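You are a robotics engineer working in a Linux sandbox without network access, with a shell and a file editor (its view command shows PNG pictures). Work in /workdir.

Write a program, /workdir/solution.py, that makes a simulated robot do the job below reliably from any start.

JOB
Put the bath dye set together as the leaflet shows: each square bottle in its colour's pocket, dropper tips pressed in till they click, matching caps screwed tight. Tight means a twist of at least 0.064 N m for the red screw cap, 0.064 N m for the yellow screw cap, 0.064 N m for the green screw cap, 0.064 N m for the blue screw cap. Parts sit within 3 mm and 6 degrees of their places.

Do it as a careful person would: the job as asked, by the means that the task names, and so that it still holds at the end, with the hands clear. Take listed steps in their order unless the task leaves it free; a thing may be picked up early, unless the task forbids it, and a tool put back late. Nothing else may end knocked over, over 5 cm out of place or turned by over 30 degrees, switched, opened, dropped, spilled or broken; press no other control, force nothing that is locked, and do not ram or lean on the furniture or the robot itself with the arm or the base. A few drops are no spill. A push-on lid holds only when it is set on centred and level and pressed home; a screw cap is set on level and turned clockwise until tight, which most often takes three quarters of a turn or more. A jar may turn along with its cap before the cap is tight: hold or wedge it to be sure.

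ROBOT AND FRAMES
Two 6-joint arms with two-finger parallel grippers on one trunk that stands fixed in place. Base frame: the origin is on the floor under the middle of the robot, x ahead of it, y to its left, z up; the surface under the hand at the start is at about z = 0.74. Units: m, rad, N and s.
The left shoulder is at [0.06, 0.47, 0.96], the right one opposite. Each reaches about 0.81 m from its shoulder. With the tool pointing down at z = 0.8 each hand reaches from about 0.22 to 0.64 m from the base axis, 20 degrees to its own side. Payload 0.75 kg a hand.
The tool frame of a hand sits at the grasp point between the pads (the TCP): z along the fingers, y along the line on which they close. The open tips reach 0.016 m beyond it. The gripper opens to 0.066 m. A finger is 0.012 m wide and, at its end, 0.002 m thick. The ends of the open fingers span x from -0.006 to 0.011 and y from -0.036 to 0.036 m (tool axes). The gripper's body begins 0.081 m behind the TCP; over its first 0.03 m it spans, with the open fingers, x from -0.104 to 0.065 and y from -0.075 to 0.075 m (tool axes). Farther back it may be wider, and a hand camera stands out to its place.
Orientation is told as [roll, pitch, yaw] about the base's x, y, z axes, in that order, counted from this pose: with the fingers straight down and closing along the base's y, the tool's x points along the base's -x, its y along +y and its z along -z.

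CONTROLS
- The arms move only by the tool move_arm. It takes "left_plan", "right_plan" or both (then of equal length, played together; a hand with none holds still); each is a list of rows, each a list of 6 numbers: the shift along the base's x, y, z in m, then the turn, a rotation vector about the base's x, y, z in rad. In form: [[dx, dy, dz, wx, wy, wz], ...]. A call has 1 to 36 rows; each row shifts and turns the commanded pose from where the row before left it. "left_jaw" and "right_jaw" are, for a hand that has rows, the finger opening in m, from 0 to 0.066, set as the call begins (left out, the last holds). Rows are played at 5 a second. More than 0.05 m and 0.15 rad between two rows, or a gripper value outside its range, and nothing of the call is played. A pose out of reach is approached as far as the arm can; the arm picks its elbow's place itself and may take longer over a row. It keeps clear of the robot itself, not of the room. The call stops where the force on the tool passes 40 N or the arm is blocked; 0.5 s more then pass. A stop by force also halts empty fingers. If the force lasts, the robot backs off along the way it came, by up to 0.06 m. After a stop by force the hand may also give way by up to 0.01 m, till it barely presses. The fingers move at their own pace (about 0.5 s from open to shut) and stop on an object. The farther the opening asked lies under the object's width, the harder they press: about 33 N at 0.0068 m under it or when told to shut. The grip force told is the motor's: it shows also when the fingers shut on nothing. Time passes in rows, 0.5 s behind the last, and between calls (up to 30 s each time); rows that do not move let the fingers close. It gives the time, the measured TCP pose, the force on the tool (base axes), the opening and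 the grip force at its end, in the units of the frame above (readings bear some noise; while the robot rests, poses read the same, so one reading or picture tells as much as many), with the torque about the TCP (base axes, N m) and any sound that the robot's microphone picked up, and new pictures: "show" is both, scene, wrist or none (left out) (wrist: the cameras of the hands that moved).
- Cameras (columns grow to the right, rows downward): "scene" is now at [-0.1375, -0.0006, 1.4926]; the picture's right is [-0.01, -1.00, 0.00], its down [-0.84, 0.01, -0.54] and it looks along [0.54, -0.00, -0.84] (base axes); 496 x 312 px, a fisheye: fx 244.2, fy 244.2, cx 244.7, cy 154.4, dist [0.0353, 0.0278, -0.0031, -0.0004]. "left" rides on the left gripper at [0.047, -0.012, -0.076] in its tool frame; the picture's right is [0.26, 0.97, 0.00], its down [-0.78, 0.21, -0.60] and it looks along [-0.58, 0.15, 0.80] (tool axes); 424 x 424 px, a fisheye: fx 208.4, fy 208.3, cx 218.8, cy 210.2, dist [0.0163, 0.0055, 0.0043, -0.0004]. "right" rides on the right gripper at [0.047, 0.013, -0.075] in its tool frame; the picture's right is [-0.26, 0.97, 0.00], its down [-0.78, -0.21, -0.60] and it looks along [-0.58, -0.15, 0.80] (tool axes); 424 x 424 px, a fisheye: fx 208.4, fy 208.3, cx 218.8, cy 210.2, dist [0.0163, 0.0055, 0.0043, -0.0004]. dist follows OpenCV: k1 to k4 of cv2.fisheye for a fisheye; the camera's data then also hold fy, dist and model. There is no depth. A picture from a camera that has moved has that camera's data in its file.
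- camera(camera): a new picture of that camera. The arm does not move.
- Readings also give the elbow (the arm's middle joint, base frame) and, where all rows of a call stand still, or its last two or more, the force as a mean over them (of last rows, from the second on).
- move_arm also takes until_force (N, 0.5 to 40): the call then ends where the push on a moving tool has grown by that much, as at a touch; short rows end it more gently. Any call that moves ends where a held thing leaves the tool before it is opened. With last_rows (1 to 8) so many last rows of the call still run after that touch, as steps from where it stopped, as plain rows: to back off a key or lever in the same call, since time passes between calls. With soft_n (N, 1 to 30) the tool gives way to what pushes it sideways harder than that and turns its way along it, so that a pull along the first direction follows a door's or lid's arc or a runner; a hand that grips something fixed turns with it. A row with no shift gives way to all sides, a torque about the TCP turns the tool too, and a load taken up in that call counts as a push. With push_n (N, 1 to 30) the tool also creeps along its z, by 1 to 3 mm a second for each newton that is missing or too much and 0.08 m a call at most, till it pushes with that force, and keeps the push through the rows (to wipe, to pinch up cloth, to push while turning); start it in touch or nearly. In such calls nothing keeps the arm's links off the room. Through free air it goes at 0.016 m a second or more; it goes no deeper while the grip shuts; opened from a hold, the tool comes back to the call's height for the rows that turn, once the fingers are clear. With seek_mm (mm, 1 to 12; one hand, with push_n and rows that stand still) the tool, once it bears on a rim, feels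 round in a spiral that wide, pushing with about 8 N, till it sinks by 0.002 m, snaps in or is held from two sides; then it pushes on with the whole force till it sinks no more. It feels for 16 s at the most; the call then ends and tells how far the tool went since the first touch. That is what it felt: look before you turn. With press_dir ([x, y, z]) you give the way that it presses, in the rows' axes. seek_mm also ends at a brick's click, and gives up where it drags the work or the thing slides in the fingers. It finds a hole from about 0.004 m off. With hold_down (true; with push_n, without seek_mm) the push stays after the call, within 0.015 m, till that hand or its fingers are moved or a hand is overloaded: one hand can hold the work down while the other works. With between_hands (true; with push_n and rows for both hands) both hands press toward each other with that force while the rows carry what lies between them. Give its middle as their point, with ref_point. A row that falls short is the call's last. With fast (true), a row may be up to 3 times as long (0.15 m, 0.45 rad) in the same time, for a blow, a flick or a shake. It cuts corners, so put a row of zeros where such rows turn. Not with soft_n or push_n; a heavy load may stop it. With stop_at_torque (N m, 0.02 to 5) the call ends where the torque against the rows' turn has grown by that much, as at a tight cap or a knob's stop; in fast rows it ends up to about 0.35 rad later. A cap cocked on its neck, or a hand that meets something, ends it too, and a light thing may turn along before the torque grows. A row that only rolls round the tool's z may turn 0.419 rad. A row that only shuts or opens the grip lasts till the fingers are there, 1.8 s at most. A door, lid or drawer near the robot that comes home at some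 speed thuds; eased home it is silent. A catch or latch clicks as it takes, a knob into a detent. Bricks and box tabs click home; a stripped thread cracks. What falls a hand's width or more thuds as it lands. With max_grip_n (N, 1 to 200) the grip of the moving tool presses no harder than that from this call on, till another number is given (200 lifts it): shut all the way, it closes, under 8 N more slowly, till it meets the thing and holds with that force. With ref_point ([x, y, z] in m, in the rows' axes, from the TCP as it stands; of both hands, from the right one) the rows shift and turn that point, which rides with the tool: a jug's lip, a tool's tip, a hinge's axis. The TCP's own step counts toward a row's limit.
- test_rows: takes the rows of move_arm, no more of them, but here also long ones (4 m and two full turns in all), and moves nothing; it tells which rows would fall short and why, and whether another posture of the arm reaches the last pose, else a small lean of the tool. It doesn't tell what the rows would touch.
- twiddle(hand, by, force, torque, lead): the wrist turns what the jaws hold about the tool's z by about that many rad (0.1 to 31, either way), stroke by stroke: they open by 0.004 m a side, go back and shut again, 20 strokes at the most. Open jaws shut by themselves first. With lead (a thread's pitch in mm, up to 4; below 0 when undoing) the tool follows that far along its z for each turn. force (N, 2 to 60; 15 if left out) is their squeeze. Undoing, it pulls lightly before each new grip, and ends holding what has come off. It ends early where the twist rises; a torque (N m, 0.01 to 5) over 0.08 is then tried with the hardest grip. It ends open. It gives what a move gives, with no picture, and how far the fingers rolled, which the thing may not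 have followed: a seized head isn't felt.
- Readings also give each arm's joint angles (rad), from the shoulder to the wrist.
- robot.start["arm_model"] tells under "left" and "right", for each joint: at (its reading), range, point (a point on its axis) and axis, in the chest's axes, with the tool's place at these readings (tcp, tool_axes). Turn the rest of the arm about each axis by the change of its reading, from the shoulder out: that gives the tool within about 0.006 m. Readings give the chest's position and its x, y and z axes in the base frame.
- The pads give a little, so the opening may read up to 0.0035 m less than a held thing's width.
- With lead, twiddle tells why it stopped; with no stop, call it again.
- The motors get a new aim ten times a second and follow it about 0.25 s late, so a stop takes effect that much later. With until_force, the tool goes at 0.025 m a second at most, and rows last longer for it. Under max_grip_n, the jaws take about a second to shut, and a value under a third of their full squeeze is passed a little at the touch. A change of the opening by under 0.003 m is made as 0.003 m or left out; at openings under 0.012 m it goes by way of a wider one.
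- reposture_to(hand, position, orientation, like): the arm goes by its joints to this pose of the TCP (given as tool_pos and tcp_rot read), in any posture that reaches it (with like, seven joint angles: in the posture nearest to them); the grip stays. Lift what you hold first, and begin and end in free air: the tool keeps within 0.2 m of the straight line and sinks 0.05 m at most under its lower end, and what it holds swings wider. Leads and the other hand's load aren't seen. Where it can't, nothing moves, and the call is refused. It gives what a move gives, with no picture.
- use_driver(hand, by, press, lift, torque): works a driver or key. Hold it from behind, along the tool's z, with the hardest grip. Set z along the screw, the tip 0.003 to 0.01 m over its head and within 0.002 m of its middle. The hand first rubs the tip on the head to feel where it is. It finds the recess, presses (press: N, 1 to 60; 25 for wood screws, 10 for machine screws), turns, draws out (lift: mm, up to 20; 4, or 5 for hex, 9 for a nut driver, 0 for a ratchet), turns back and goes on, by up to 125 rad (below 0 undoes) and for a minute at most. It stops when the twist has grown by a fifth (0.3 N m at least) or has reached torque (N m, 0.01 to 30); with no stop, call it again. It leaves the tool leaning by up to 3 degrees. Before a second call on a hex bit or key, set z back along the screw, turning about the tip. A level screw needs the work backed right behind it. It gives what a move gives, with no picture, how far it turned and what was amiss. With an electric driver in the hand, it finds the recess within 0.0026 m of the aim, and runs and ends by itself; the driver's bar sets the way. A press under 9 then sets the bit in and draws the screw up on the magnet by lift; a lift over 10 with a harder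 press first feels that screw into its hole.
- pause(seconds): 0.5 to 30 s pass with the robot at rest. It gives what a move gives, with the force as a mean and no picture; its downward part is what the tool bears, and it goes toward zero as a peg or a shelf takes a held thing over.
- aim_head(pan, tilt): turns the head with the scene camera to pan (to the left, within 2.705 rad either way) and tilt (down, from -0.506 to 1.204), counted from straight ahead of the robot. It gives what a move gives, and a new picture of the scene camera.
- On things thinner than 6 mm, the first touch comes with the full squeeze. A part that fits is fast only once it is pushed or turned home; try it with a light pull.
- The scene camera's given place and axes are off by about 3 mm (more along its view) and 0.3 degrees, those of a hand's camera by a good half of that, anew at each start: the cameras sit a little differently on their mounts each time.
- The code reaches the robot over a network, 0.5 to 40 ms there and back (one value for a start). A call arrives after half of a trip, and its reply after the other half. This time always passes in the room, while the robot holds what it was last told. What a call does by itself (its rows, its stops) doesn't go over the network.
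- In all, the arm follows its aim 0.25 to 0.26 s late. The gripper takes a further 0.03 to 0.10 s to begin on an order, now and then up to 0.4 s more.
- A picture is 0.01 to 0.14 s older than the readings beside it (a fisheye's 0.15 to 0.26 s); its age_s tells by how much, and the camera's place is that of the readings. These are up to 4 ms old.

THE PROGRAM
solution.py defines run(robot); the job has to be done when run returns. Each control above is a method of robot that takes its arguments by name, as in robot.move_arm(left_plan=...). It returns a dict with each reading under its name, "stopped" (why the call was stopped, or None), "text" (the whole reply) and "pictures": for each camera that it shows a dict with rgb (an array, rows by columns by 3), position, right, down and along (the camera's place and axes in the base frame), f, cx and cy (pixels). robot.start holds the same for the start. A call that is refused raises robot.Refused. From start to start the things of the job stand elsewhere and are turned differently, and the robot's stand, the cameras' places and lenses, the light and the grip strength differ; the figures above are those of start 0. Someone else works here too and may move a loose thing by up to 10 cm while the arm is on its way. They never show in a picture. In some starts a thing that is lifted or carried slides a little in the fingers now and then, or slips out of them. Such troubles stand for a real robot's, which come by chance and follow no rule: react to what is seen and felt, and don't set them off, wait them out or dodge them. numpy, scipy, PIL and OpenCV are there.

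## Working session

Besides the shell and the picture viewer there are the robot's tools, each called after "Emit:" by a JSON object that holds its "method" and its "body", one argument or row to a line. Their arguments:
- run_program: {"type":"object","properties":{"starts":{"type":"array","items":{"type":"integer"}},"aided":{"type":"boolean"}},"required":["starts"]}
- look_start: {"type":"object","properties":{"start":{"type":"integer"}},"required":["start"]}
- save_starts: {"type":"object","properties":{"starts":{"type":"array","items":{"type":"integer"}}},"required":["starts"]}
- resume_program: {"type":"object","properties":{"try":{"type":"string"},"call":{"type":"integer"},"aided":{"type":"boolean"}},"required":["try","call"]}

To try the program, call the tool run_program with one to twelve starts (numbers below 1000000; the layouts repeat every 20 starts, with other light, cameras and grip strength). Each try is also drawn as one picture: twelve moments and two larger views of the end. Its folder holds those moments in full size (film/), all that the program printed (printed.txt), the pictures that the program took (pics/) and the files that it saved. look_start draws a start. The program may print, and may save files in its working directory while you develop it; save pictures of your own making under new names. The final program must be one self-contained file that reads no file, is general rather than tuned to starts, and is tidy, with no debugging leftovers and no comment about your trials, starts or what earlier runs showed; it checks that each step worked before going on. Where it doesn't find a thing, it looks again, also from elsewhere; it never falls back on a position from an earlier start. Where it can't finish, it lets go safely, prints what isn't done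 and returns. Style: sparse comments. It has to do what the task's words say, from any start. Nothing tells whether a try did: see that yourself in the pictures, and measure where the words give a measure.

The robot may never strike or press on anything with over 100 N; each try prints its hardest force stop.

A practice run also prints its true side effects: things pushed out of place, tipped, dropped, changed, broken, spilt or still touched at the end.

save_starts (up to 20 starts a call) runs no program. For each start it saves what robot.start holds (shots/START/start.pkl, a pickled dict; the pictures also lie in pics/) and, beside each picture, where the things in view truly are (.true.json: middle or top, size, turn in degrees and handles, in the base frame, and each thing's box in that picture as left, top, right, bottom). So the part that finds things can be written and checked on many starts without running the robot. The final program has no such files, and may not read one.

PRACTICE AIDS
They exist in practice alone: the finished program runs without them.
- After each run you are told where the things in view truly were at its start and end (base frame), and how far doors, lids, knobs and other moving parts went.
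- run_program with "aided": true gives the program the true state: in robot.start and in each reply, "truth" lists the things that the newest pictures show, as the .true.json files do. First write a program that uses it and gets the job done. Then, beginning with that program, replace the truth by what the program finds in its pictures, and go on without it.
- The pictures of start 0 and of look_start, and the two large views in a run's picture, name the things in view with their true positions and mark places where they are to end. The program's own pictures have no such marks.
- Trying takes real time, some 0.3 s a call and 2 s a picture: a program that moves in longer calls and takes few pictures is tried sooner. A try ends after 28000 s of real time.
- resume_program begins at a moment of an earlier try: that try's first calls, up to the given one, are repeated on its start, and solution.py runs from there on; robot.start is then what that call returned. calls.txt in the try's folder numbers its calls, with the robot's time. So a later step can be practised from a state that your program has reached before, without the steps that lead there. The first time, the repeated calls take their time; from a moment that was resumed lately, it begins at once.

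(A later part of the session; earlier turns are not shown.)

Emit:
{"method": "run_program", "body": {
  "starts": [200,201,202,205,207,208,209,210,211,213,215,219],
  "aided": true
}}

```text
start 200: the program ran to its end; ended at 1251 s after 953 calls; force stops 0; side effects: none; picture: runs/043_start200/film.png
truly, at the start (base frame, m): dye stand middle [0.378, 0.127, 0.757], turned -88.0 degrees; red stock bottle middle [0.288, 0.435, 0.782], turned -79.0 degrees; yellow stock bottle middle [0.269, 0.565, 0.782], turned -87.0 degrees; green stock bottle middle [0.297, 0.369, 0.782], turned -78.0 degrees; blue stock bottle middle [0.278, 0.5, 0.782], turned -84.0 degrees; dropper tip middle [0.311, -0.068, 0.764], turned -88.0 degrees; red screw cap middle [0.25, -0.124, 0.764], turned -88.0 degrees; dropper tip middle [0.313, -0.124, 0.764], turned -88.0 degrees; yellow screw cap middle [0.255, -0.244, 0.764], turned -88.0 degrees; dropper tip middle [0.315, -0.18, 0.764], turned -88.0 degrees; green screw cap middle [0.247, -0.064, 0.764], turned -88.0 degrees; dropper tip middle [0.318, -0.236, 0.764], turned -88.0 degrees; blue screw cap middle [0.252, -0.184, 0.764], turned -88.0 degrees; cap tray middle [0.279, -0.153, 0.748], turned -88.0 degrees; measuring jug middle [0.515, -0.075, 0.812], turned -90.0 degrees; spare cup middle [0.515, 0.09, 0.763], turned -90.0 degrees
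truly, at the end (base frame, m): dye stand middle [0.379, 0.127, 0.757], turned -88.0 degrees; red stock bottle middle [0.383, 0.22, 0.788], turned -1.0 degrees; yellow stock bottle middle [0.386, 0.159, 0.788], turned -91.0 degrees; green stock bottle middle [0.388, 0.097, 0.788], turned -1.0 degrees; blue stock bottle middle [0.39, 0.035, 0.788], turned 0.0 degrees; red screw cap middle [0.383, 0.22, 0.833], turned 93.0 degrees; yellow screw cap middle [0.386, 0.159, 0.833], turned 92.0 degrees; green screw cap middle [0.388, 0.097, 0.833], turned -88.0 degrees; blue screw cap middle [0.39, 0.035, 0.833], turned 92.0 degrees; bottle tray middle [0.283, 0.467, 0.745], turned -82.0 degrees; dye set leaflet middle [0.465, 0.48, 0.873], turned -90.0 degrees; cap tray middle [0.28, -0.151, 0.748], turned -87.0 degrees; drying tray middle [0.532, -0.325, 0.747], turned -90.0 degrees; bath bomb middle [0.56, -0.405, 0.768], turned -90.0 degrees; bath bomb middle [0.575, -0.33, 0.768], turned -90.0 degrees; spare cup middle [0.53, 0.19, 0.763], turned -90.0 degrees
truly, parts that move: lamp head turns from 0 (shut) to 45 (open) degrees: 0.2 at the start, 0.2 to 0.2 on the way, 0.2 at the end
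2] Mz -0.03 gap 39.6 g 0.0
[929 1215.7]       bear 0 left p [394.44  32.45 839.13] err [ 0.6  -0.42  0.77] [-0.8  -0.35 -0.46] F [2.7, -4.1, 0.0] Mz 0.04 gap 39.6 g 0.0 q5 -1.31 lag -13.4 strain -0.060
[931 1217.5]    settled left p [393.14  32.95 838.21] err [-0.76  0.12 -0.14] [-0.29  0.07 -0.08] F [-6.5, 8.2, 0.4] Mz -0.04 gap 39.6 g 0.1
[933 1221.2]    shut left p [393.74  32.25 838.22] F [-0.3, 0.1, 0.1] Mz -0.01 gap 27.2 g 12.1
[934 1222.1]       bear 0.0 left p [393.34  32.45 838.21] err [-0.36 -0.53 -0.14] [-0.33  0.01  0.63] F [-0.7, 1.4, 0.4] Mz 0.04 gap 26.8 g 9.5 q5 -1.48 lag 0.8 strain 0.025
[935 1223.0]       bear 0.0 left p [394.64  34.97 839.41] err [1.1  1.8  1.06] [0.11 0.03 1.26] F [-5.6, 7.5, -0.7] Mz 0.18 gap 27.2 g 14.6 q5 -1.72 lag 10.0 strain 0.150
[937 1225.2]    open left p [395.24  35.07 839.12] F [0.0, 0.4, 0.4] Mz 0.01 gap 40.0 g 0.1
[938 1227.2]       bear 0 left p [395.13  32.88 840.52] err [0.97 0.13 2.17] [-0.28 -0.22 -0.4 ] F [-0.4, 0.5, -1.2] Mz 0.01 gap 40.0 g 0.2 q5 -0.97 lag -17.4 strain -0.100
[939 1228.0]    settled left p [394.74  32.77 839.72] err [0.57 0.03 1.37] [-0.17 -0.25 -0.  ] F [-3.6, 6.7, 0.3] Mz -0.03 gap 40.0 g 0.0
[941 1231.8]    shut left p [395.14  32.26 838.63] F [3.8, -7.6, 4.0] Mz 0.05 gap 26.6 g 13.2
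[942 1233.3]       bear 0.0 left p [393.34  32.46 838.71] err [-0.59 -0.37  0.36] [-0.22 -0.    0.8 ] F [-1.0, 0.7, -0.1] Mz 0.12 gap 27.2 g 12.2 q5 -1.20 lag 4.9 strain 0.090
[943 1234.2]       bear 0.0 left p [393.24  32.46 838.81] err [-0.48 -0.51  0.46] [-0.22  0.04  0.63] F [-1.1, 0.4, -0.2] Mz 0.03 gap 26.8 g 11.7 q5 -1.45 lag 1.6 strain 0.024
[944 1235.2]       bear 0.0 left p [392.64  32.55 838.81] err [-0.91 -0.59  0.46] [-0.09  0.13  1.03] F [-2.8, 2.7, 0.4] Mz 0.18 gap 27.2 g 13.0 q5 -1.70 lag 9.4 strain 0.147
[946 1237.4]    open left p [392.94  32.66 839.11] F [-2.5, 3.4, -1.3] Mz 0.03 gap 40.2 g 0.0
[946 1237.4]    screwed 14.5
[949 1240.3]    v87 fit sight_stand 252/255 at [384.02 126.11 774.55] moved [ 1.   -0.5  -0.06] [-0.3  -0.11  0.15]
[949 1240.3]       cap rate 0.69 [-1.2  0.4 -0.1]
[949 1240.3]    v87 fit sight_cap 112/155 at [394.65  33.93 815.64] moved [-0.87  0.48  1.84] [-0.14 -0.19  0.  ]
[949 1240.3]    cap height 1.8
[949 1240.3]    tightened blue screw cap [0.39, 0.035, 0.833] y92 t0
[951 1242.5]    open left p [391.55  34.74 889.91] F [3.2, -4.0, -0.1] Mz -0.03 gap 52.2 g 0.0
The set is complete.
[953 1250.7] max rss MB 140 cpu 80.251047175
[953 1250.7] END pictures 89

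start 201: the program ran to its end; ended at 1329 s after 975 calls; force stops 0; side effects: none; picture: runs/043_start201/film.png
truly, at the start (base frame, m): dye stand middle [0.435, 0.13, 0.757], turned -90.0 degrees; red stock bottle middle [0.326, 0.353, 0.782], turned -89.0 degrees; yellow stock bottle middle [0.33, 0.485, 0.782], turned -97.0 degrees; green stock bottle middle [0.324, 0.287, 0.782], turned -88.0 degrees; blue stock bottle middle [0.328, 0.419, 0.782], turned -94.0 degrees; dropper tip middle [0.398, -0.091, 0.764], turned -80.0 degrees; red screw cap middle [0.345, -0.156, 0.764], turned -80.0 degrees; dropper tip middle [0.408, -0.146, 0.764], turned -80.0 degrees; yellow screw cap middle [0.367, -0.274, 0.764], turned -80.0 degrees; dropper tip middle [0.418, -0.202, 0.764], turned -80.0 degrees; green screw cap middle [0.335, -0.097, 0.764], turned -80.0 degrees; dropper tip middle [0.428, -0.257, 0.764], turned -80.0 degrees; blue screw cap middle [0.356, -0.215, 0.764], turned -80.0 degrees; cap tray middle [0.378, -0.18, 0.748], turned -80.0 degrees; measuring jug middle [0.565, -0.075, 0.812], turned -90.0 degrees; bath bomb middle [0.62, -0.25, 0.768], turned -90.0 degrees
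truly, at the end (base frame, m): dye stand middle [0.429, 0.141, 0.757], turned -89.0 degrees; red stock bottle middle [0.436, 0.234, 0.788], turned 178.0 degrees; yellow stock bottle middle [0.436, 0.173, 0.788], turned -91.0 degrees; green stock bottle middle [0.437, 0.11, 0.788], turned -2.0 degrees; blue stock bottle middle [0.438, 0.048, 0.788], turned 178.0 degrees; red screw cap middle [0.436, 0.234, 0.833], turned -41.0 degrees; yellow screw cap middle [0.436, 0.173, 0.833], turned 100.0 degrees; green screw cap middle [0.437, 0.11, 0.833], turned -80.0 degrees; blue screw cap middle [0.438, 0.048, 0.833], turned 103.0 degrees; bottle tray middle [0.327, 0.386, 0.745], turned -92.0 degrees; dye set leaflet middle [0.514, 0.482, 0.873], turned -90.0 degrees; cap tray middle [0.38, -0.18, 0.748], turned -79.0 degrees; drying tray middle [0.582, -0.325, 0.747], turned -90.0 degrees; bath bomb middle [0.61, -0.405, 0.768], turned -90.0 degrees
truly, parts that move: mould lid turns from 0 (shut) to 172 (open) degrees: -0 at the start, -0 to -0 on the way, -0 at the end; lamp head turns from 0 (shut) to 45 (open) degrees: 0.2 at the start, 0.2 to 0.2 on the way, 0.2 at the end
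1.0]       bear 0.0 left p [438.81  45.94 840.94] err [ 0.79 -0.56  1.63] [-0.46 -0.17  0.62] F [1.6, -1.6, -1.1] Mz -0.02 gap 27.1 g 11.6 q5 0.93 lag 13.1 strain 0.069
[956 1302.9]       bear 0.0 left p [438.02  45.63 840.13] err [ 0.2  -0.16  1.18] [-0.56 -0.22  0.49] F [6.6, -7.3, 3.8] Mz -0.01 gap 27.1 g 11.8 q5 0.17 lag 10.9 strain 0.060
[957 1304.7]       bear 0.0 left p [436.92  45.53 840.23] err [-0.27  0.11  1.63] [-0.67 -0.    0.49] F [1.9, -1.9, 0.9] Mz 0.0 gap 27.1 g 12.1 q5 -0.58 lag 8.9 strain 0.053
[958 1305.6]       bear 0.0 left p [436.72  45.43 840.12] err [-0.22  0.02  1.65] [-0.73 -0.02  0.61] F [0.5, -1.3, 0.5] Mz 0.03 gap 27.1 g 11.3 q5 -0.82 lag 10.7 strain 0.079
[959 1306.5]       bear 0.0 left p [436.52  45.53 840.03] err [-0.18  0.07  1.67] [-0.63  0.06  0.73] F [-0.5, -0.2, 0.1] Mz 0.06 gap 27.1 g 11.9 q5 -1.07 lag 12.7 strain 0.106
[960 1307.5]       bear 0.0 left p [436.52  45.63 839.93] err [0.05 0.06 1.69] [-0.61  0.2   0.79] F [1.4, -1.8, 2.2] Mz 0.13 gap 27.1 g 11.0 q5 -1.32 lag 12.7 strain 0.141
[961 1308.4]       bear 0.0 left p [436.22  45.63 839.73] err [-0.06 -0.11  1.53] [-0.54  0.18  1.31] F [-0.6, 0.4, 0.8] Mz 0.15 gap 27.4 g 12.0 q5 -1.56 lag 22.7 strain 0.211
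[963 1310.7]    open left p [436.11  45.03 839.71] F [4.0, -4.2, -1.0] Mz -0.02 gap 40.3 g 0.0
[964 1313.5]       bear 0 left p [437.42  45.62 839.52] err [-0.03  0.12  1.32] [-0.77 -0.14 -0.25] F [-1.4, 1.1, -0.5] Mz -0.01 gap 40.3 g 0.1 q5 -0.32 lag -4.2 strain -0.030
[966 1315.5]    settled left p [436.92  46.22 838.03] err [-0.58  0.7  -0.17] [-0.47  0.03 -0.04] F [-7.2, 8.0, -0.4] Mz -0.02 gap 40.3 g 0.1
[968 1319.0]    shut left p [437.62  45.63 837.23] F [2.0, -1.7, 0.5] Mz 0.02 gap 26.6 g 11.9
[969 1320.5]       bear 0.0 left p [436.83  46.45 839.37] err [-0.44  1.01  1.17] [0.18 0.18 1.22] F [-7.8, 8.4, -4.4] Mz 0.19 gap 27.2 g 11.5 q5 -0.47 lag 19.1 strain 0.210
[971 1322.7]    open left p [436.43  46.55 840.47] F [-4.9, 6.4, -1.1] Mz 0.04 gap 40.2 g 0.0
[971 1322.7]    screwed 13.0
[974 1325.6]    v92 fit sight_stand 245/247 at [429.07 139.51 774.73] moved [ 0.01 -0.03  0.4 ] [ 0.02  0.01 -0.06]
[974 1325.6]       cap rate 0.72 [-1.2  0.4  1.7]
[974 1325.6]    v92 fit sight_cap 81/155 at [436.47  46.25 814.12] moved [-0.51 -0.08  0.54] [ 0.16 -0.17  0.  ]
[974 1325.6]    cap height 0.5
[974 1325.6]    tightened blue screw cap [0.438, 0.048, 0.833] y103 t0
The set is complete.
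[975 1329.4] max rss MB 143 cpu 88.72644056
[975 1329.4] END pictures 94

start 202: the program ran to its end; ended at 1060 s after 815 calls; force stops 0; side effects: none; picture: runs/043_start202/film.png
truly, at the start (base frame, m): dye stand middle [0.337, -0.031, 0.757], turned -89.0 degrees; red stock bottle middle [0.252, 0.257, 0.782], turned -87.0 degrees; yellow stock bottle middle [0.253, 0.389, 0.782], turned -95.0 degrees; green stock bottle middle [0.252, 0.191, 0.782], turned -86.0 degrees; blue stock bottle middle [0.253, 0.323, 0.782], turned -92.0 degrees; dropper tip middle [0.358, -0.242, 0.764], turned -85.0 degrees; red screw cap middle [0.3, -0.301, 0.764], turned -85.0 degrees; dropper tip middle [0.363, -0.298, 0.764], turned -85.0 degrees; yellow screw cap middle [0.311, -0.421, 0.764], turned -85.0 degrees; dropper tip middle [0.368, -0.353, 0.764], turned -85.0 degrees; green screw cap middle [0.295, -0.242, 0.764], turned -85.0 degrees; dropper tip middle [0.373, -0.409, 0.764], turned -85.0 degrees; blue screw cap middle [0.306, -0.361, 0.764], turned -85.0 degrees; cap tray middle [0.331, -0.329, 0.748], turned -85.0 degrees; spare cup middle [0.515, -0.06, 0.763], turned -90.0 degrees; spare cup middle [0.53, 0.04, 0.763], turned -90.0 degrees
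truly, at the end (base frame, m): dye stand middle [0.337, -0.031, 0.757], turned -89.0 degrees; red stock bottle middle [0.344, 0.062, 0.788], turned -2.0 degrees; yellow stock bottle middle [0.345, 0.0, 0.788], turned -92.0 degrees; green stock bottle middle [0.345, -0.062, 0.788], turned -2.0 degrees; blue stock bottle middle [0.346, -0.124, 0.788], turned 178.0 degrees; dropper tip middle [0.346, -0.124, 0.834], turned -82.0 degrees; red screw cap middle [0.344, 0.062, 0.833], turned 134.0 degrees; dropper tip middle [0.345, 0.0, 0.834], turned -82.0 degrees; yellow screw cap middle [0.345, 0.0, 0.833], turned -87.0 degrees; dropper tip middle [0.345, -0.062, 0.834], turned -81.0 degrees; green screw cap middle [0.345, -0.062, 0.833], turned -86.0 degrees; blue screw cap middle [0.346, -0.124, 0.833], turned -87.0 degrees; bottle tray middle [0.253, 0.29, 0.745], turned -90.0 degrees; cap tray middle [0.333, -0.327, 0.748], turned -85.0 degrees; dye set leaflet middle [0.465, 0.33, 0.873], turned -90.0 degrees; measuring jug middle [0.515, -0.225, 0.812], turned -90.0 degrees
Mz 0.02 gap 26.4 g 12.5
[794 1033.4]       bear 0.0 right p [ 360.1  -126.46  839.35] err [1.93 0.33 1.52] [-0.01 -0.36  0.94] F [0.1, 0.6, -0.4] Mz 0.07 gap 26.4 g 12.4 q5 0.53 lag 14.1 strain 0.120
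[795 1034.4]       bear 0.0 right p [ 360.52 -127.17  839.05] err [ 2.32 -0.13  1.34] [-0.09 -0.33  0.75] F [1.3, -1.5, -0.2] Mz 0.0 gap 26.4 g 12.3 q5 0.78 lag 11.5 strain 0.069
[796 1035.3]       bear 0.0 right p [ 360.21 -127.49  838.74] err [ 2.05 -0.2   1.14] [-0.06 -0.29  0.86] F [2.0, -1.3, 1.0] Mz 0.02 gap 26.4 g 12.5 q5 1.02 lag 13.8 strain 0.093
[797 1036.4]       bear 0.0 right p [ 359.84 -128.12  838.6 ] err [ 1.77 -0.6   1.13] [-0.17 -0.16  1.02] F [0.5, -2.6, 1.9] Mz 0.12 gap 26.4 g 13.0 q5 1.27 lag 17.2 strain 0.163
[798 1037.4]       bear 0.0 right p [ 359.55 -128.42  838.5 ] err [ 1.63 -0.7   1.06] [-0.25 -0.13  1.51] F [-0.4, -3.7, 3.7] Mz 0.18 gap 26.8 g 12.1 q5 1.51 lag 25.1 strain 0.241
[800 1039.7]    open right p [ 359.56 -128.46  838.77] F [-0.9, -1.1, -0.3] Mz -0.01 gap 39.6 g 0.0
[801 1042.5]       bear 0 right p [ 358.65 -125.74  838.75] err [0.59 0.79 1.31] [ 0.15 -0.36 -0.27] F [2.4, 1.3, 0.7] Mz -0.01 gap 39.6 g 0.2 q5 0.26 lag -8.2 strain -0.054
[802 1043.4]    settled right p [ 358.06 -125.9   835.74] err [ 0.03  0.58 -1.7 ] [-0.05  0.04 -0.3 ] F [-1.3, -2.2, 0.8] Mz -0.02 gap 39.6 g 0.0
[804 1047.0]    shut right p [ 357.78 -126.08  835.75] F [0.2, -0.6, 0.3] Mz 0.02 gap 27.2 g 12.5
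[805 1048.0]       bear 0.0 right p [ 358.47 -126.06  835.88] err [ 0.32  0.63 -1.56] [-0.08 -0.11  1.34] F [0.3, -0.1, -0.6] Mz 0.03 gap 26.8 g 11.4 q5 0.41 lag 17.0 strain 0.117
[806 1048.9]       bear 0.0 right p [ 359.   -126.98  836.08] err [ 0.8  -0.04 -1.36] [-0.2  -0.09  1.71] F [2.2, 0.7, -0.7] Mz 0.12 gap 27.2 g 13.1 q5 0.66 lag 24.2 strain 0.205
[808 1051.2]    open right p [ 359.1  -127.15  836.11] F [2.0, 1.9, -0.7] Mz -0.02 gap 40.0 g 0.1
[808 1051.2]    screwed 13.25
[811 1053.9]    v77 fit sight_stand 315/316 at [347.07 -34.45 774.6 ] moved [-1.28  0.4   0.47] [-0.05 -0.03 -0.04]
[811 1053.9]       cap rate 0.84 [ 0.4 -0.4 -0.1]
[811 1053.9]    v77 fit sight_cap 109/156 at [ 355.79 -127.12  814.32] moved [-0.02 -0.52  1.32] [ 0.02 -0.33 -0.  ]
[811 1053.9]    cap height 1.3
[811 1053.9]    tightened blue screw cap [0.346, -0.124, 0.833] y-87 t0
[813 1056.4]    open right p [ 358.86 -127.46  887.5 ] F [1.5, 0.4, -0.5] Mz 0.03 gap 52.0 g 0.2
The set is complete.
[815 1060.3] max rss MB 141 cpu 72.206639328
[815 1060.3] END pictures 79

start 205: the program ran to its end; ended at 1298 s after 954 calls; force stops 0; side effects: none; picture: runs/043_start205/film.png
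truly, at the start (base frame, m): dye stand middle [0.467, 0.019, 0.757], turned -93.0 degrees; red stock bottle middle [0.382, 0.3, 0.782], turned -87.0 degrees; yellow stock bottle middle [0.383, 0.432, 0.782], turned -95.0 degrees; green stock bottle middle [0.382, 0.234, 0.782], turned -86.0 degrees; blue stock bottle middle [0.382, 0.366, 0.782], turned -92.0 degrees; dropper tip middle [0.419, -0.193, 0.764], turned -90.0 degrees; red screw cap middle [0.357, -0.248, 0.764], turned -90.0 degrees; dropper tip middle [0.42, -0.249, 0.764], turned -90.0 degrees; yellow screw cap middle [0.358, -0.368, 0.764], turned -90.0 degrees; dropper tip middle [0.42, -0.305, 0.764], turned -90.0 degrees; green screw cap middle [0.356, -0.188, 0.764], turned -90.0 degrees; dropper tip middle [0.421, -0.361, 0.764], turned -90.0 degrees; blue screw cap middle [0.357, -0.308, 0.764], turned -90.0 degrees; cap tray middle [0.385, -0.277, 0.748], turned -90.0 degrees; drying tray middle [0.632, -0.425, 0.747], turned -90.0 degrees; bottle tray middle [0.382, 0.333, 0.745], turned -90.0 degrees
truly, at the end (base frame, m): dye stand middle [0.459, 0.018, 0.757], turned -98.0 degrees; red stock bottle middle [0.479, 0.108, 0.788], turned -8.0 degrees; yellow stock bottle middle [0.471, 0.047, 0.788], turned -97.0 degrees; green stock bottle middle [0.462, -0.014, 0.788], turned -8.0 degrees; blue stock bottle middle [0.453, -0.075, 0.788], turned -8.0 degrees; red screw cap middle [0.479, 0.108, 0.833], turned 84.0 degrees; yellow screw cap middle [0.471, 0.047, 0.833], turned 84.0 degrees; green screw cap middle [0.462, -0.014, 0.833], turned -96.0 degrees; blue screw cap middle [0.453, -0.075, 0.833], turned -96.0 degrees; bottle tray middle [0.383, 0.333, 0.745], turned -90.0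 degrees; cap tray middle [0.389, -0.275, 0.748], turned -89.0 degrees; dye set leaflet middle [0.565, 0.38, 0.873], turned -90.0 degrees
1]    settled right p [392.75 -92.21 835.09] err [ 0.24 -0.89 -1.9 ] [-0.31  0.1   0.19] F [-0.8, -1.5, -2.6] Mz 0.0 gap 39.6 g 0.2
[917 1238.9]    shut right p [392.92 -91.92 835.97] F [-2.7, -4.1, -0.4] Mz 0.0 gap 27.1 g 12.6
[918 1239.9]       bear 0.0 right p [393.45 -91.33 835.88] err [ 0.88  0.22 -1.11] [-0.2  -0.11  1.19] F [1.1, 1.2, 0.7] Mz 0.18 gap 27.1 g 10.7 q5 0.73 lag 15.8 strain 0.185
[920 1242.1]    open right p [393.73 -91.56 835.94] F [-0.8, 0.0, -1.1] Mz 0.01 gap 39.6 g 0.1
[920 1242.1]    screwed 13.125
[923 1244.9]    v88 fit sight_stand 322/324 at [387.08   1.16 774.21] moved [-1.01  0.03  0.35] [-0.1  -0.13  0.03]
[923 1244.9]       cap rate 0.80 [-0.4  0.4  0.8]
[923 1244.9]    v88 fit sight_cap 78/155 at [390.38 -91.66 811.47] moved [-0.11 -0.11 -1.03] [-0.3  -0.14  0.  ]
[923 1244.9]    cap height -1.0
[923 1244.9]    tightened blue screw cap [0.39, -0.097, 0.833] y-94 t0
[925 1248.5]    match 0.84 [386.92   1.01 774.  ] yaw -96.0
[925 1248.5]    v89 fit find_stand 266/303 at [387.42   1.19 774.12] moved [0.51 0.19 0.12] [0.06 0.05 3.02]
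[925 1248.5] SNAP return
[925 1248.5] == slide [387.42   1.19 774.  ] yaw -93.0 [[387.42  22.71 774.  ]
 [466.14  22.71 774.  ]]
[929 1258.1]    v90 fit sight_stand 293/296 at [391.53   1.7  773.52] moved [ 4.11  0.51 -0.48] [ 0.22 -0.12  0.15]
[932 1261.6]    v91 fit sight_stand 184/185 at [391.24   1.72 773.72] moved [-0.29  0.02  0.21] [-0.01 -0.11 -0.09]
[935 1263.9]    settled left p [400.08  30.91 824.87] err [-0.08  0.45 -1.26] [0.38 0.23 0.16] F [-5.0, 7.4, -0.3] Mz 0.0 gap 47.2 g 0.1
[937 1267.0]    shut left p [400.75  29.59 803.73] F [2.2, -2.2, 10.7] Mz 0.02 gap 33.3 g 32.5
[943 1275.6]    dragged left p [395.58  50.63 808.86] err [-1.29 -0.66  3.59] [-1.6   0.46 -0.57] F [-2.1, -12.1, -2.2] Mz 0.24 gap 33.0 g 33.5
[949 1289.6]    dragged left p [475.54  51.54 807.33] err [-0.04  0.25  2.07] [-1.28  1.18 -2.68] F [-15.4, 0.7, 0.4] Mz -0.19 gap 33.0 g 33.4
[951 1291.8]    open left p [473.91  53.01 801.24] F [3.0, -2.9, -1.5] Mz 0.03 gap 45.2 g 0.0
[954 1298.0]    match 0.86 [458.36  20.65 774.  ] yaw -96.0
[954 1298.0]    v92 fit find_stand 269/298 at [458.95  22.45 774.1 ] moved [0.59 1.8  0.1 ] [ 0.13 -0.02 -1.84]
[954 1298.0]    pulled [458.95  22.45 774.  ] yaw -97.8 dye stand [0.459, 0.018, 0.757] y-98 t0; bottle tray [0.383, 0.333, 0.745] y-90 t0; cap tray [0.389, -0.275, 0.748] y-89 t0
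The set is complete.
[954 1298.0] max rss MB 145 cpu 89.71320317
[954 1298.0] END pictures 94

start 207: the program ran to its end; ended at 1142 s after 879 calls; force stops 0; side effects: none; picture: runs/043_start207/film.png
truly, at the start (base frame, m): dye stand middle [0.331, -0.03, 0.757], turned -94.0 degrees; red stock bottle middle [0.222, 0.261, 0.782], turned -85.0 degrees; yellow stock bottle middle [0.217, 0.393, 0.782], turned -93.0 degrees; green stock bottle middle [0.225, 0.195, 0.782], turned -84.0 degrees; blue stock bottle middle [0.22, 0.327, 0.782], turned -90.0 degrees; dropper tip middle [0.334, -0.273, 0.764], turned -90.0 degrees; red screw cap middle [0.271, -0.327, 0.764], turned -90.0 degrees; dropper tip middle [0.334, -0.329, 0.764], turned -90.0 degrees; yellow screw cap middle [0.27, -0.447, 0.764], turned -90.0 degrees; dropper tip middle [0.334, -0.385, 0.764], turned -90.0 degrees; green screw cap middle [0.271, -0.267, 0.764], turned -90.0 degrees; dropper tip middle [0.333, -0.441, 0.764], turned -90.0 degrees; blue screw cap middle [0.271, -0.387, 0.764], turned -90.0 degrees; cap tray middle [0.299, -0.357, 0.748], turned -90.0 degrees; measuring jug middle [0.465, -0.225, 0.812], turned -90.0 degrees; spare cup middle [0.465, -0.06, 0.763], turned -90.0 degrees
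truly, at the end (base frame, m): dye stand middle [0.331, -0.03, 0.757], turned -94.0 degrees; red stock bottle middle [0.345, 0.062, 0.788], turned 174.0 degrees; yellow stock bottle middle [0.341, 0.0, 0.788], turned -6.0 degrees; green stock bottle middle [0.337, -0.062, 0.788], turned -6.0 degrees; blue stock bottle middle [0.333, -0.123, 0.788], turned -6.0 degrees; red screw cap middle [0.345, 0.062, 0.833], turned -97.0 degrees; dropper tip middle [0.341, 0.0, 0.834], turned -96.0 degrees; yellow screw cap middle [0.341, 0.0, 0.833], turned -96.0 degrees; dropper tip middle [0.333, -0.123, 0.834], turned -97.0 degrees; green screw cap middle [0.337, -0.062, 0.833], turned -97.0 degrees; dropper tip middle [0.337, -0.062, 0.834], turned -87.0 degrees; blue screw cap middle [0.333, -0.123, 0.833], turned -88.0 degrees; dye set leaflet middle [0.399, 0.329, 0.873], turned -89.0 degrees; cap tray middle [0.301, -0.355, 0.748], turned -90.0 degrees; bottle tray middle [0.221, 0.294, 0.745], turned -88.0 degrees; measuring jug middle [0.465, -0.225, 0.812], turned -90.0 degrees
 0.01 gap 40.5 g 0.1
[858 1115.1]    shut right p [ 337.01 -121.98  840.56] F [2.0, 0.7, 0.7] Mz -0.02 gap 26.7 g 12.5
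[859 1116.9]       bear 0.0 right p [ 336.63 -122.99  840.45] err [-0.29  0.2   2.06] [ 0.14 -0.23  0.45] F [-2.8, -4.1, 0.6] Mz -0.03 gap 26.7 g 12.3 q5 0.44 lag 12.5 strain 0.060
[860 1118.1]       bear 0.0 right p [ 336.83 -123.19  840.45] err [-0.16  0.24  2.18] [ 0.09 -0.25  0.4 ] F [-0.2, -1.6, 0.3] Mz -0.03 gap 26.7 g 12.7 q5 0.69 lag 10.8 strain 0.050
[861 1119.0]       bear 0.0 right p [ 337.43 -123.59  840.55] err [0.42 0.08 2.4 ] [ 0.28 -0.29  0.51] F [-0.9, -2.1, -0.7] Mz 0.01 gap 26.7 g 12.3 q5 0.93 lag 15.8 strain 0.100
[862 1120.0]       bear 0.0 right p [ 337.34 -123.89  840.45] err [0.38 0.03 2.42] [ 0.12 -0.28  0.46] F [-1.4, -2.6, -0.5] Mz 0.07 gap 26.7 g 12.6 q5 1.18 lag 13.1 strain 0.114
[863 1120.9]       bear 0.0 right p [ 337.43 -123.89  840.34] err [0.59 0.25 2.4 ] [ 0.18 -0.23  0.87] F [-0.5, -0.2, 2.9] Mz 0.09 gap 26.7 g 12.5 q5 1.43 lag 21.8 strain 0.176
[864 1121.8]       bear 0.0 right p [ 336.43 -123.2   840.13] err [-0.25  1.13  2.19] [ 0.17 -0.09  1.5 ] F [-2.7, -0.3, 1.2] Mz 0.29 gap 26.7 g 12.8 q5 1.67 lag 31.9 strain 0.337
[866 1124.1]    open right p [ 336.42 -122.9   840.04] F [-0.4, -0.1, 0.1] Mz 0.01 gap 39.6 g 0.1
[867 1126.8]       bear 0 right p [ 336.6  -121.79  839.95] err [-0.36  1.48  2.01] [ 0.61 -0.25 -0.13] F [-0.7, -1.1, -0.3] Mz 0.03 gap 39.6 g 0.1 q5 0.54 lag 5.7 strain 0.049
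[870 1129.2]    settled right p [ 336.96 -124.99  837.63] err [ 0.03 -1.77 -0.31] [-0.33 -0.02  0.02] F [1.3, 2.4, -2.1] Mz 0.0 gap 39.6 g 0.0
[872 1132.9]    shut right p [ 337.34 -123.78  838.15] F [-0.8, -0.7, 0.5] Mz 0.02 gap 26.9 g 12.8
[873 1133.9]       bear 0.0 right p [ 336.62 -122.87  838.25] err [-0.37  0.59  0.31] [ 0.06 -0.26  1.44] F [0.1, -0.8, 0.7] Mz 0.24 gap 26.9 g 13.9 q5 0.70 lag 23.7 strain 0.262
[875 1136.2]    open right p [ 336.6  -121.66  837.96] F [-1.4, -1.0, -1.0] Mz 0.02 gap 40.0 g 0.1
[875 1136.2]    screwed 13.125
[878 1139.2]    v79 fit sight_stand 329/339 at [333.37 -29.86 774.66] moved [-0.85 -0.07  0.08] [-0.11 -0.04 -0.04]
[878 1139.2]       cap rate 0.71 [ 0.4  1.2 -0.1]
[878 1139.2]    v79 fit sight_cap 90/155 at [ 334.86 -123.12  813.81] moved [-0.18  0.46  0.62] [-0.01 -0.07  0.  ]
[878 1139.2]    cap height 0.6
[878 1139.2]    tightened blue screw cap [0.333, -0.123, 0.833] y-88 t0
The set is complete.
[879 1142.4] max rss MB 144 cpu 73.639482957
[879 1142.4] END pictures 81

start 208: the program ran to its end; ended at 1273 s after 980 calls; force stops 0; side effects: none; picture: runs/043_start208/film.png
truly, at the start (base frame, m): dye stand middle [0.329, 0.126, 0.757], turned -88.0 degrees; red stock bottle middle [0.229, 0.398, 0.782], turned -79.0 degrees; yellow stock bottle middle [0.212, 0.529, 0.782], turned -87.0 degrees; green stock bottle middle [0.238, 0.333, 0.782], turned -78.0 degrees; blue stock bottle middle [0.221, 0.464, 0.782], turned -84.0 degrees; dropper tip middle [0.296, -0.1, 0.764], turned -91.0 degrees; red screw cap middle [0.231, -0.153, 0.764], turned -91.0 degrees; dropper tip middle [0.294, -0.156, 0.764], turned -91.0 degrees; yellow screw cap middle [0.228, -0.273, 0.764], turned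 -91.0 degrees; dropper tip middle [0.293, -0.212, 0.764], turned -91.0 degrees; green screw cap middle [0.233, -0.093, 0.764], turned -91.0 degrees; dropper tip middle [0.291, -0.268, 0.764], turned -91.0 degrees; blue screw cap middle [0.23, -0.213, 0.764], turned -91.0 degrees; measuring jug middle [0.465, -0.075, 0.812], turned -90.0 degrees; cap tray middle [0.259, -0.183, 0.748], turned -91.0 degrees; spare cup middle [0.465, 0.09, 0.763], turned -90.0 degrees
truly, at the end (base frame, m): dye stand middle [0.329, 0.125, 0.757], turned -88.0 degrees; red stock bottle middle [0.334, 0.219, 0.788], turned -91.0 degrees; yellow stock bottle middle [0.336, 0.157, 0.788], turned 179.0 degrees; green stock bottle middle [0.338, 0.095, 0.788], turned -1.0 degrees; blue stock bottle middle [0.341, 0.033, 0.788], turned 179.0 degrees; red screw cap middle [0.334, 0.219, 0.833], turned 88.0 degrees; yellow screw cap middle [0.336, 0.157, 0.833], turned 88.0 degrees; green screw cap middle [0.338, 0.095, 0.833], turned -92.0 degrees; dropper tip middle [0.341, 0.033, 0.834], turned -95.0 degrees; blue screw cap middle [0.341, 0.033, 0.833], turned -91.0 degrees; bottle tray middle [0.225, 0.431, 0.745], turned -82.0 degrees; dye set leaflet middle [0.415, 0.48, 0.873], turned -90.0 degrees; cap tray middle [0.26, -0.183, 0.748], turned -91.0 degrees; bath bomb middle [0.51, -0.405, 0.768], turned -90.0 degrees; drying tray middle [0.482, -0.325, 0.747], turned -90.0 degrees; bath bomb middle [0.525, -0.33, 0.768], turned -90.0 degrees
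.8]    shut right p [337.58  31.58 836.42] F [4.2, 5.2, 2.1] Mz 0.02 gap 26.7 g 12.2
[957 1243.7]       bear 0.0 right p [337.76  30.99 835.7 ] err [-0.75  0.52 -1.57] [0.06 0.04 0.62] F [2.3, 3.1, 1.3] Mz 0.02 gap 26.7 g 13.1 q5 0.28 lag 12.0 strain 0.082
[958 1244.6]       bear 0.0 right p [337.67  30.98 836.81] err [-0.99  0.71 -0.33] [-0.03  0.12  0.7 ] F [-4.4, -6.9, -0.2] Mz -0.02 gap 26.7 g 12.1 q5 0.53 lag 13.1 strain 0.068
[959 1245.6]       bear 0.0 right p [337.87  30.98 837.03] err [-0.89  0.93 -0.  ] [-0.09  0.07  0.5 ] F [0.2, 0.9, 0.2] Mz 0.06 gap 26.7 g 13.0 q5 0.78 lag 8.8 strain 0.083
[960 1246.5]       bear 0.0 right p [337.44  30.1  835.38] err [-1.36  0.3  -1.53] [0.13 0.03 0.73] F [-2.6, -1.6, 0.4] Mz 0.05 gap 26.7 g 12.6 q5 1.02 lag 13.5 strain 0.106
[961 1247.5]       bear 0.0 right p [337.54  30.49 836.67] err [-1.24  0.94 -0.11] [0.12 0.14 0.98] F [-2.6, -3.6, -0.6] Mz 0.08 gap 26.7 g 12.5 q5 1.27 lag 18.1 strain 0.149
[962 1248.6]       bear 0.0 right p [337.65  30.4  836.58] err [-1.06  1.07 -0.18] [0.09 0.12 1.19] F [2.2, 2.5, 1.1] Mz 0.22 gap 27.0 g 12.8 q5 1.52 lag 21.7 strain 0.240
[964 1250.9]    open right p [337.45  30.4  836.38] F [3.1, 4.7, 1.4] Mz 0.05 gap 40.0 g 0.1
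[965 1253.8]       bear 0 right p [338.31  31.   837.11] err [-0.18  0.51  0.36] [ 0.42  0.12 -0.26] F [1.2, 3.3, 1.0] Mz 0.01 gap 40.0 g 0.1 q5 0.27 lag -0.2 strain 0.004
[968 1256.3]    settled right p [338.32  30.89 834.87] err [-0.12  0.36 -1.89] [ 0.17  0.2  -0.  ] F [5.7, 8.9, -0.8] Mz 0.01 gap 40.0 g 0.1
[970 1260.0]    shut right p [337.82  30.38 834.99] F [-3.9, -6.6, -0.3] Mz -0.02 gap 27.0 g 12.2
[971 1261.0]       bear 0.0 right p [337.62  30.69 834.87] err [-0.99  0.34 -1.89] [0.14 0.34 1.54] F [0.1, 1.8, -0.8] Mz 0.27 gap 27.0 g 12.3 q5 0.42 lag 30.9 strain 0.321
[973 1263.3]    open right p [337.51  30.78 834.95] F [-2.1, 0.5, -0.2] Mz -0.01 gap 40.0 g 0.1
[973 1263.3]    screwed 13.0
[976 1266.1]    v88 fit sight_stand 258/259 at [326.42 123.23 774.19] moved [-1.09  0.23  0.47] [-0.2 -0.1  0.1]
[976 1266.1]       cap rate 0.69 [-0.4  0.4  0.8]
[976 1266.1]    v88 fit sight_cap 94/155 at [336.6   30.51 814.38] moved [-0.19  0.35  1.8 ] [-0.01 -0.    0.  ]
[976 1266.1]    cap height 1.8
[976 1266.1]    tightened blue screw cap [0.341, 0.033, 0.833] y-91 t0
[978 1268.4]    open right p [337.27  28.98 882.84] F [1.4, 3.2, -0.3] Mz 0.04 gap 51.8 g 0.0
The set is complete.
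[980 1273.4] max rss MB 142 cpu 80.813750754
[980 1273.4] END pictures 90

start 209: the program ran to its end; ended at 1257 s after 940 calls; force stops 0; side effects: none; picture: runs/043_start209/film.png
truly, at the start (base frame, m): dye stand middle [0.334, 0.168, 0.757], turned 91.0 degrees; red stock bottle middle [0.292, 0.471, 0.782], turned -84.0 degrees; yellow stock bottle middle [0.287, 0.603, 0.782], turned -92.0 degrees; green stock bottle middle [0.295, 0.405, 0.782], turned -83.0 degrees; blue stock bottle middle [0.29, 0.537, 0.782], turned -89.0 degrees; dropper tip middle [0.338, -0.07, 0.764], turned -90.0 degrees; red screw cap middle [0.275, -0.124, 0.764], turned -90.0 degrees; dropper tip middle [0.338, -0.126, 0.764], turned -90.0 degrees; yellow screw cap middle [0.275, -0.244, 0.764], turned -90.0 degrees; dropper tip middle [0.338, -0.182, 0.764], turned -90.0 degrees; green screw cap middle [0.275, -0.064, 0.764], turned -90.0 degrees; dropper tip middle [0.338, -0.238, 0.764], turned -90.0 degrees; blue screw cap middle [0.275, -0.184, 0.764], turned -90.0 degrees; cap tray middle [0.303, -0.154, 0.748], turned -90.0 degrees; measuring jug middle [0.515, -0.025, 0.812], turned -90.0 degrees; spare cup middle [0.53, 0.24, 0.763], turned -90.0 degrees
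truly, at the end (base frame, m): dye stand middle [0.334, 0.168, 0.757], turned 91.0 degrees; red stock bottle middle [0.329, 0.074, 0.788], turned 0.0 degrees; yellow stock bottle middle [0.327, 0.137, 0.788], turned -92.0 degrees; green stock bottle middle [0.325, 0.199, 0.788], turned -1.0 degrees; blue stock bottle middle [0.324, 0.261, 0.788], turned 178.0 degrees; red screw cap middle [0.329, 0.074, 0.833], turned 113.0 degrees; yellow screw cap middle [0.327, 0.137, 0.833], turned 89.0 degrees; green screw cap middle [0.325, 0.199, 0.833], turned -91.0 degrees; blue screw cap middle [0.324, 0.261, 0.833], turned 76.0 degrees; bottle tray middle [0.291, 0.504, 0.745], turned -87.0 degrees; dye set leaflet middle [0.465, 0.53, 0.873], turned -90.0 degrees; cap tray middle [0.303, -0.155, 0.748], turned -90.0 degrees; spare cup middle [0.53, 0.24, 0.763], turned -90.0 degrees; bath bomb middle [0.56, -0.355, 0.768], turned -90.0 degrees; drying tray middle [0.532, -0.275, 0.747], turned -90.0 degrees; stir stick middle [0.59, 0.36, 0.741], turned 70.0 degrees
 [ 2.46 -1.8   1.46] [-0.47 -0.6   0.26] F [0.9, 0.7, 0.5] Mz 0.05 gap 26.9 g 12.0 q5 -2.82 lag 7.7 strain 0.071
[914 1221.3]       bear 0.0 left p [323.72 261.56 838.18] err [ 2.2  -2.02  1.52] [-0.58 -0.55  0.54] F [-0.8, 0.7, 0.3] Mz 0.1 gap 26.9 g 11.5 q5 -2.94 lag 10.4 strain 0.112
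[916 1223.5]    open left p [325.62 260.26 837.73] F [0.4, -1.2, 0.5] Mz 0.0 gap 40.0 g 0.1
[917 1227.2]       bear 0 left p [323.53 262.07 837.9 ] err [ 1.41 -0.09  1.24] [-0.39 -0.51 -0.23] F [-2.5, 2.4, 0.6] Mz 0.04 gap 40.0 g 0.1 q5 -1.19 lag -2.7 strain 0.004
[920 1229.6]    settled left p [322.23 262.88 834.66] err [ 0.04  0.74 -2.01] [0.16 0.11 0.09] F [0.5, 0.0, 1.1] Mz -0.03 gap 40.0 g 0.0
[922 1233.4]    shut left p [321.32 263.08 833.67] F [-0.4, 1.2, -0.6] Mz 0.04 gap 26.7 g 12.6
[923 1234.6]       bear 0.0 left p [321.32 262.98 833.77] err [-0.63  0.75 -2.77] [0.27 0.36 0.57] F [1.9, -1.8, -1.1] Mz 0.09 gap 26.6 g 12.5 q5 -1.35 lag 10.9 strain 0.110
[924 1235.5]       bear 0.0 left p [322.51 264.38 833.77] err [ 0.76  2.01 -2.74] [0.35 0.14 1.55] F [3.6, 0.3, 0.5] Mz 0.24 gap 27.1 g 14.4 q5 -1.59 lag 27.7 strain 0.286
[926 1237.7]    open left p [323.   264.08 833.76] F [0.9, 0.2, -0.5] Mz 0.0 gap 40.0 g 0.0
[927 1240.6]       bear 0 left p [322.73 262.49 834.55] err [-0.2   0.22 -1.97] [ 0.15 -0.07  0.  ] F [0.2, 0.1, -2.2] Mz 0.05 gap 40.0 g 0.0 q5 -0.33 lag 6.1 strain 0.062
[928 1241.5]    settled left p [323.53 261.78 836.93] err [ 0.54 -0.53  0.42] [-0.17 -0.1  -0.42] F [0.0, 0.2, -4.0] Mz -0.04 gap 40.0 g 0.2
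[930 1245.3]    shut left p [323.83 260.67 837.2 ] F [0.2, -0.6, -0.4] Mz -0.02 gap 26.7 g 12.5
[931 1246.3]       bear 0.0 left p [323.53 260.27 837.2 ] err [ 0.76 -1.92  0.69] [-0.5  -0.16  1.44] F [-1.2, -0.7, -0.5] Mz 0.19 gap 27.2 g 14.3 q5 -0.51 lag 17.2 strain 0.198
[933 1248.5]    open left p [324.03 259.87 837.29] F [0.7, 0.3, 0.7] Mz 0.0 gap 40.0 g 0.1
[933 1248.5]    screwed 13.0
[936 1251.3]    v85 fit sight_stand 231/241 at [331.8  171.55 773.12] moved [-0.55  0.56 -0.19] [ 0.06 -0.03 -0.11]
[936 1251.3]       cap rate 0.65 [-0.4  0.4  0.8]
[936 1251.3]    v85 fit sight_cap 112/155 at [321.77 263.66 812.26] moved [-0.27  0.01  0.84] [-0.06  0.02 -0.  ]
[936 1251.3]    cap height 0.8
[936 1251.3]    tightened blue screw cap [0.324, 0.261, 0.833] y76 t0
[938 1253.8]    open left p [321.45 261.91 888.7 ] F [1.5, -0.9, 0.7] Mz -0.03 gap 52.0 g 0.1
The set is complete.
[940 1257.2] max rss MB 141 cpu 78.968415716
[940 1257.2] END pictures 87

start 210: the program ran to its end; ended at 1153 s after 917 calls; force stops 0; side effects: none; picture: runs/043_start210/film.png
truly, at the start (base frame, m): dye stand middle [0.322, 0.069, 0.757], turned -89.0 degrees; red stock bottle middle [0.224, 0.385, 0.782], turned -83.0 degrees; yellow stock bottle middle [0.215, 0.517, 0.782], turned -91.0 degrees; green stock bottle middle [0.228, 0.319, 0.782], turned -82.0 degrees; blue stock bottle middle [0.22, 0.451, 0.782], turned -88.0 degrees; dropper tip middle [0.289, -0.13, 0.764], turned -84.0 degrees; red screw cap middle [0.232, -0.191, 0.764], turned -84.0 degrees; dropper tip middle [0.295, -0.186, 0.764], turned -84.0 degrees; yellow screw cap middle [0.246, -0.31, 0.764], turned -84.0 degrees; dropper tip middle [0.302, -0.242, 0.764], turned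 -84.0 degrees; green screw cap middle [0.226, -0.131, 0.764], turned -84.0 degrees; dropper tip middle [0.308, -0.297, 0.764], turned -84.0 degrees; blue screw cap middle [0.239, -0.251, 0.764], turned -84.0 degrees; spare cup middle [0.465, 0.04, 0.763], turned -90.0 degrees; spare cup middle [0.48, 0.14, 0.763], turned -90.0 degrees; measuring jug middle [0.465, -0.125, 0.812], turned -90.0 degrees
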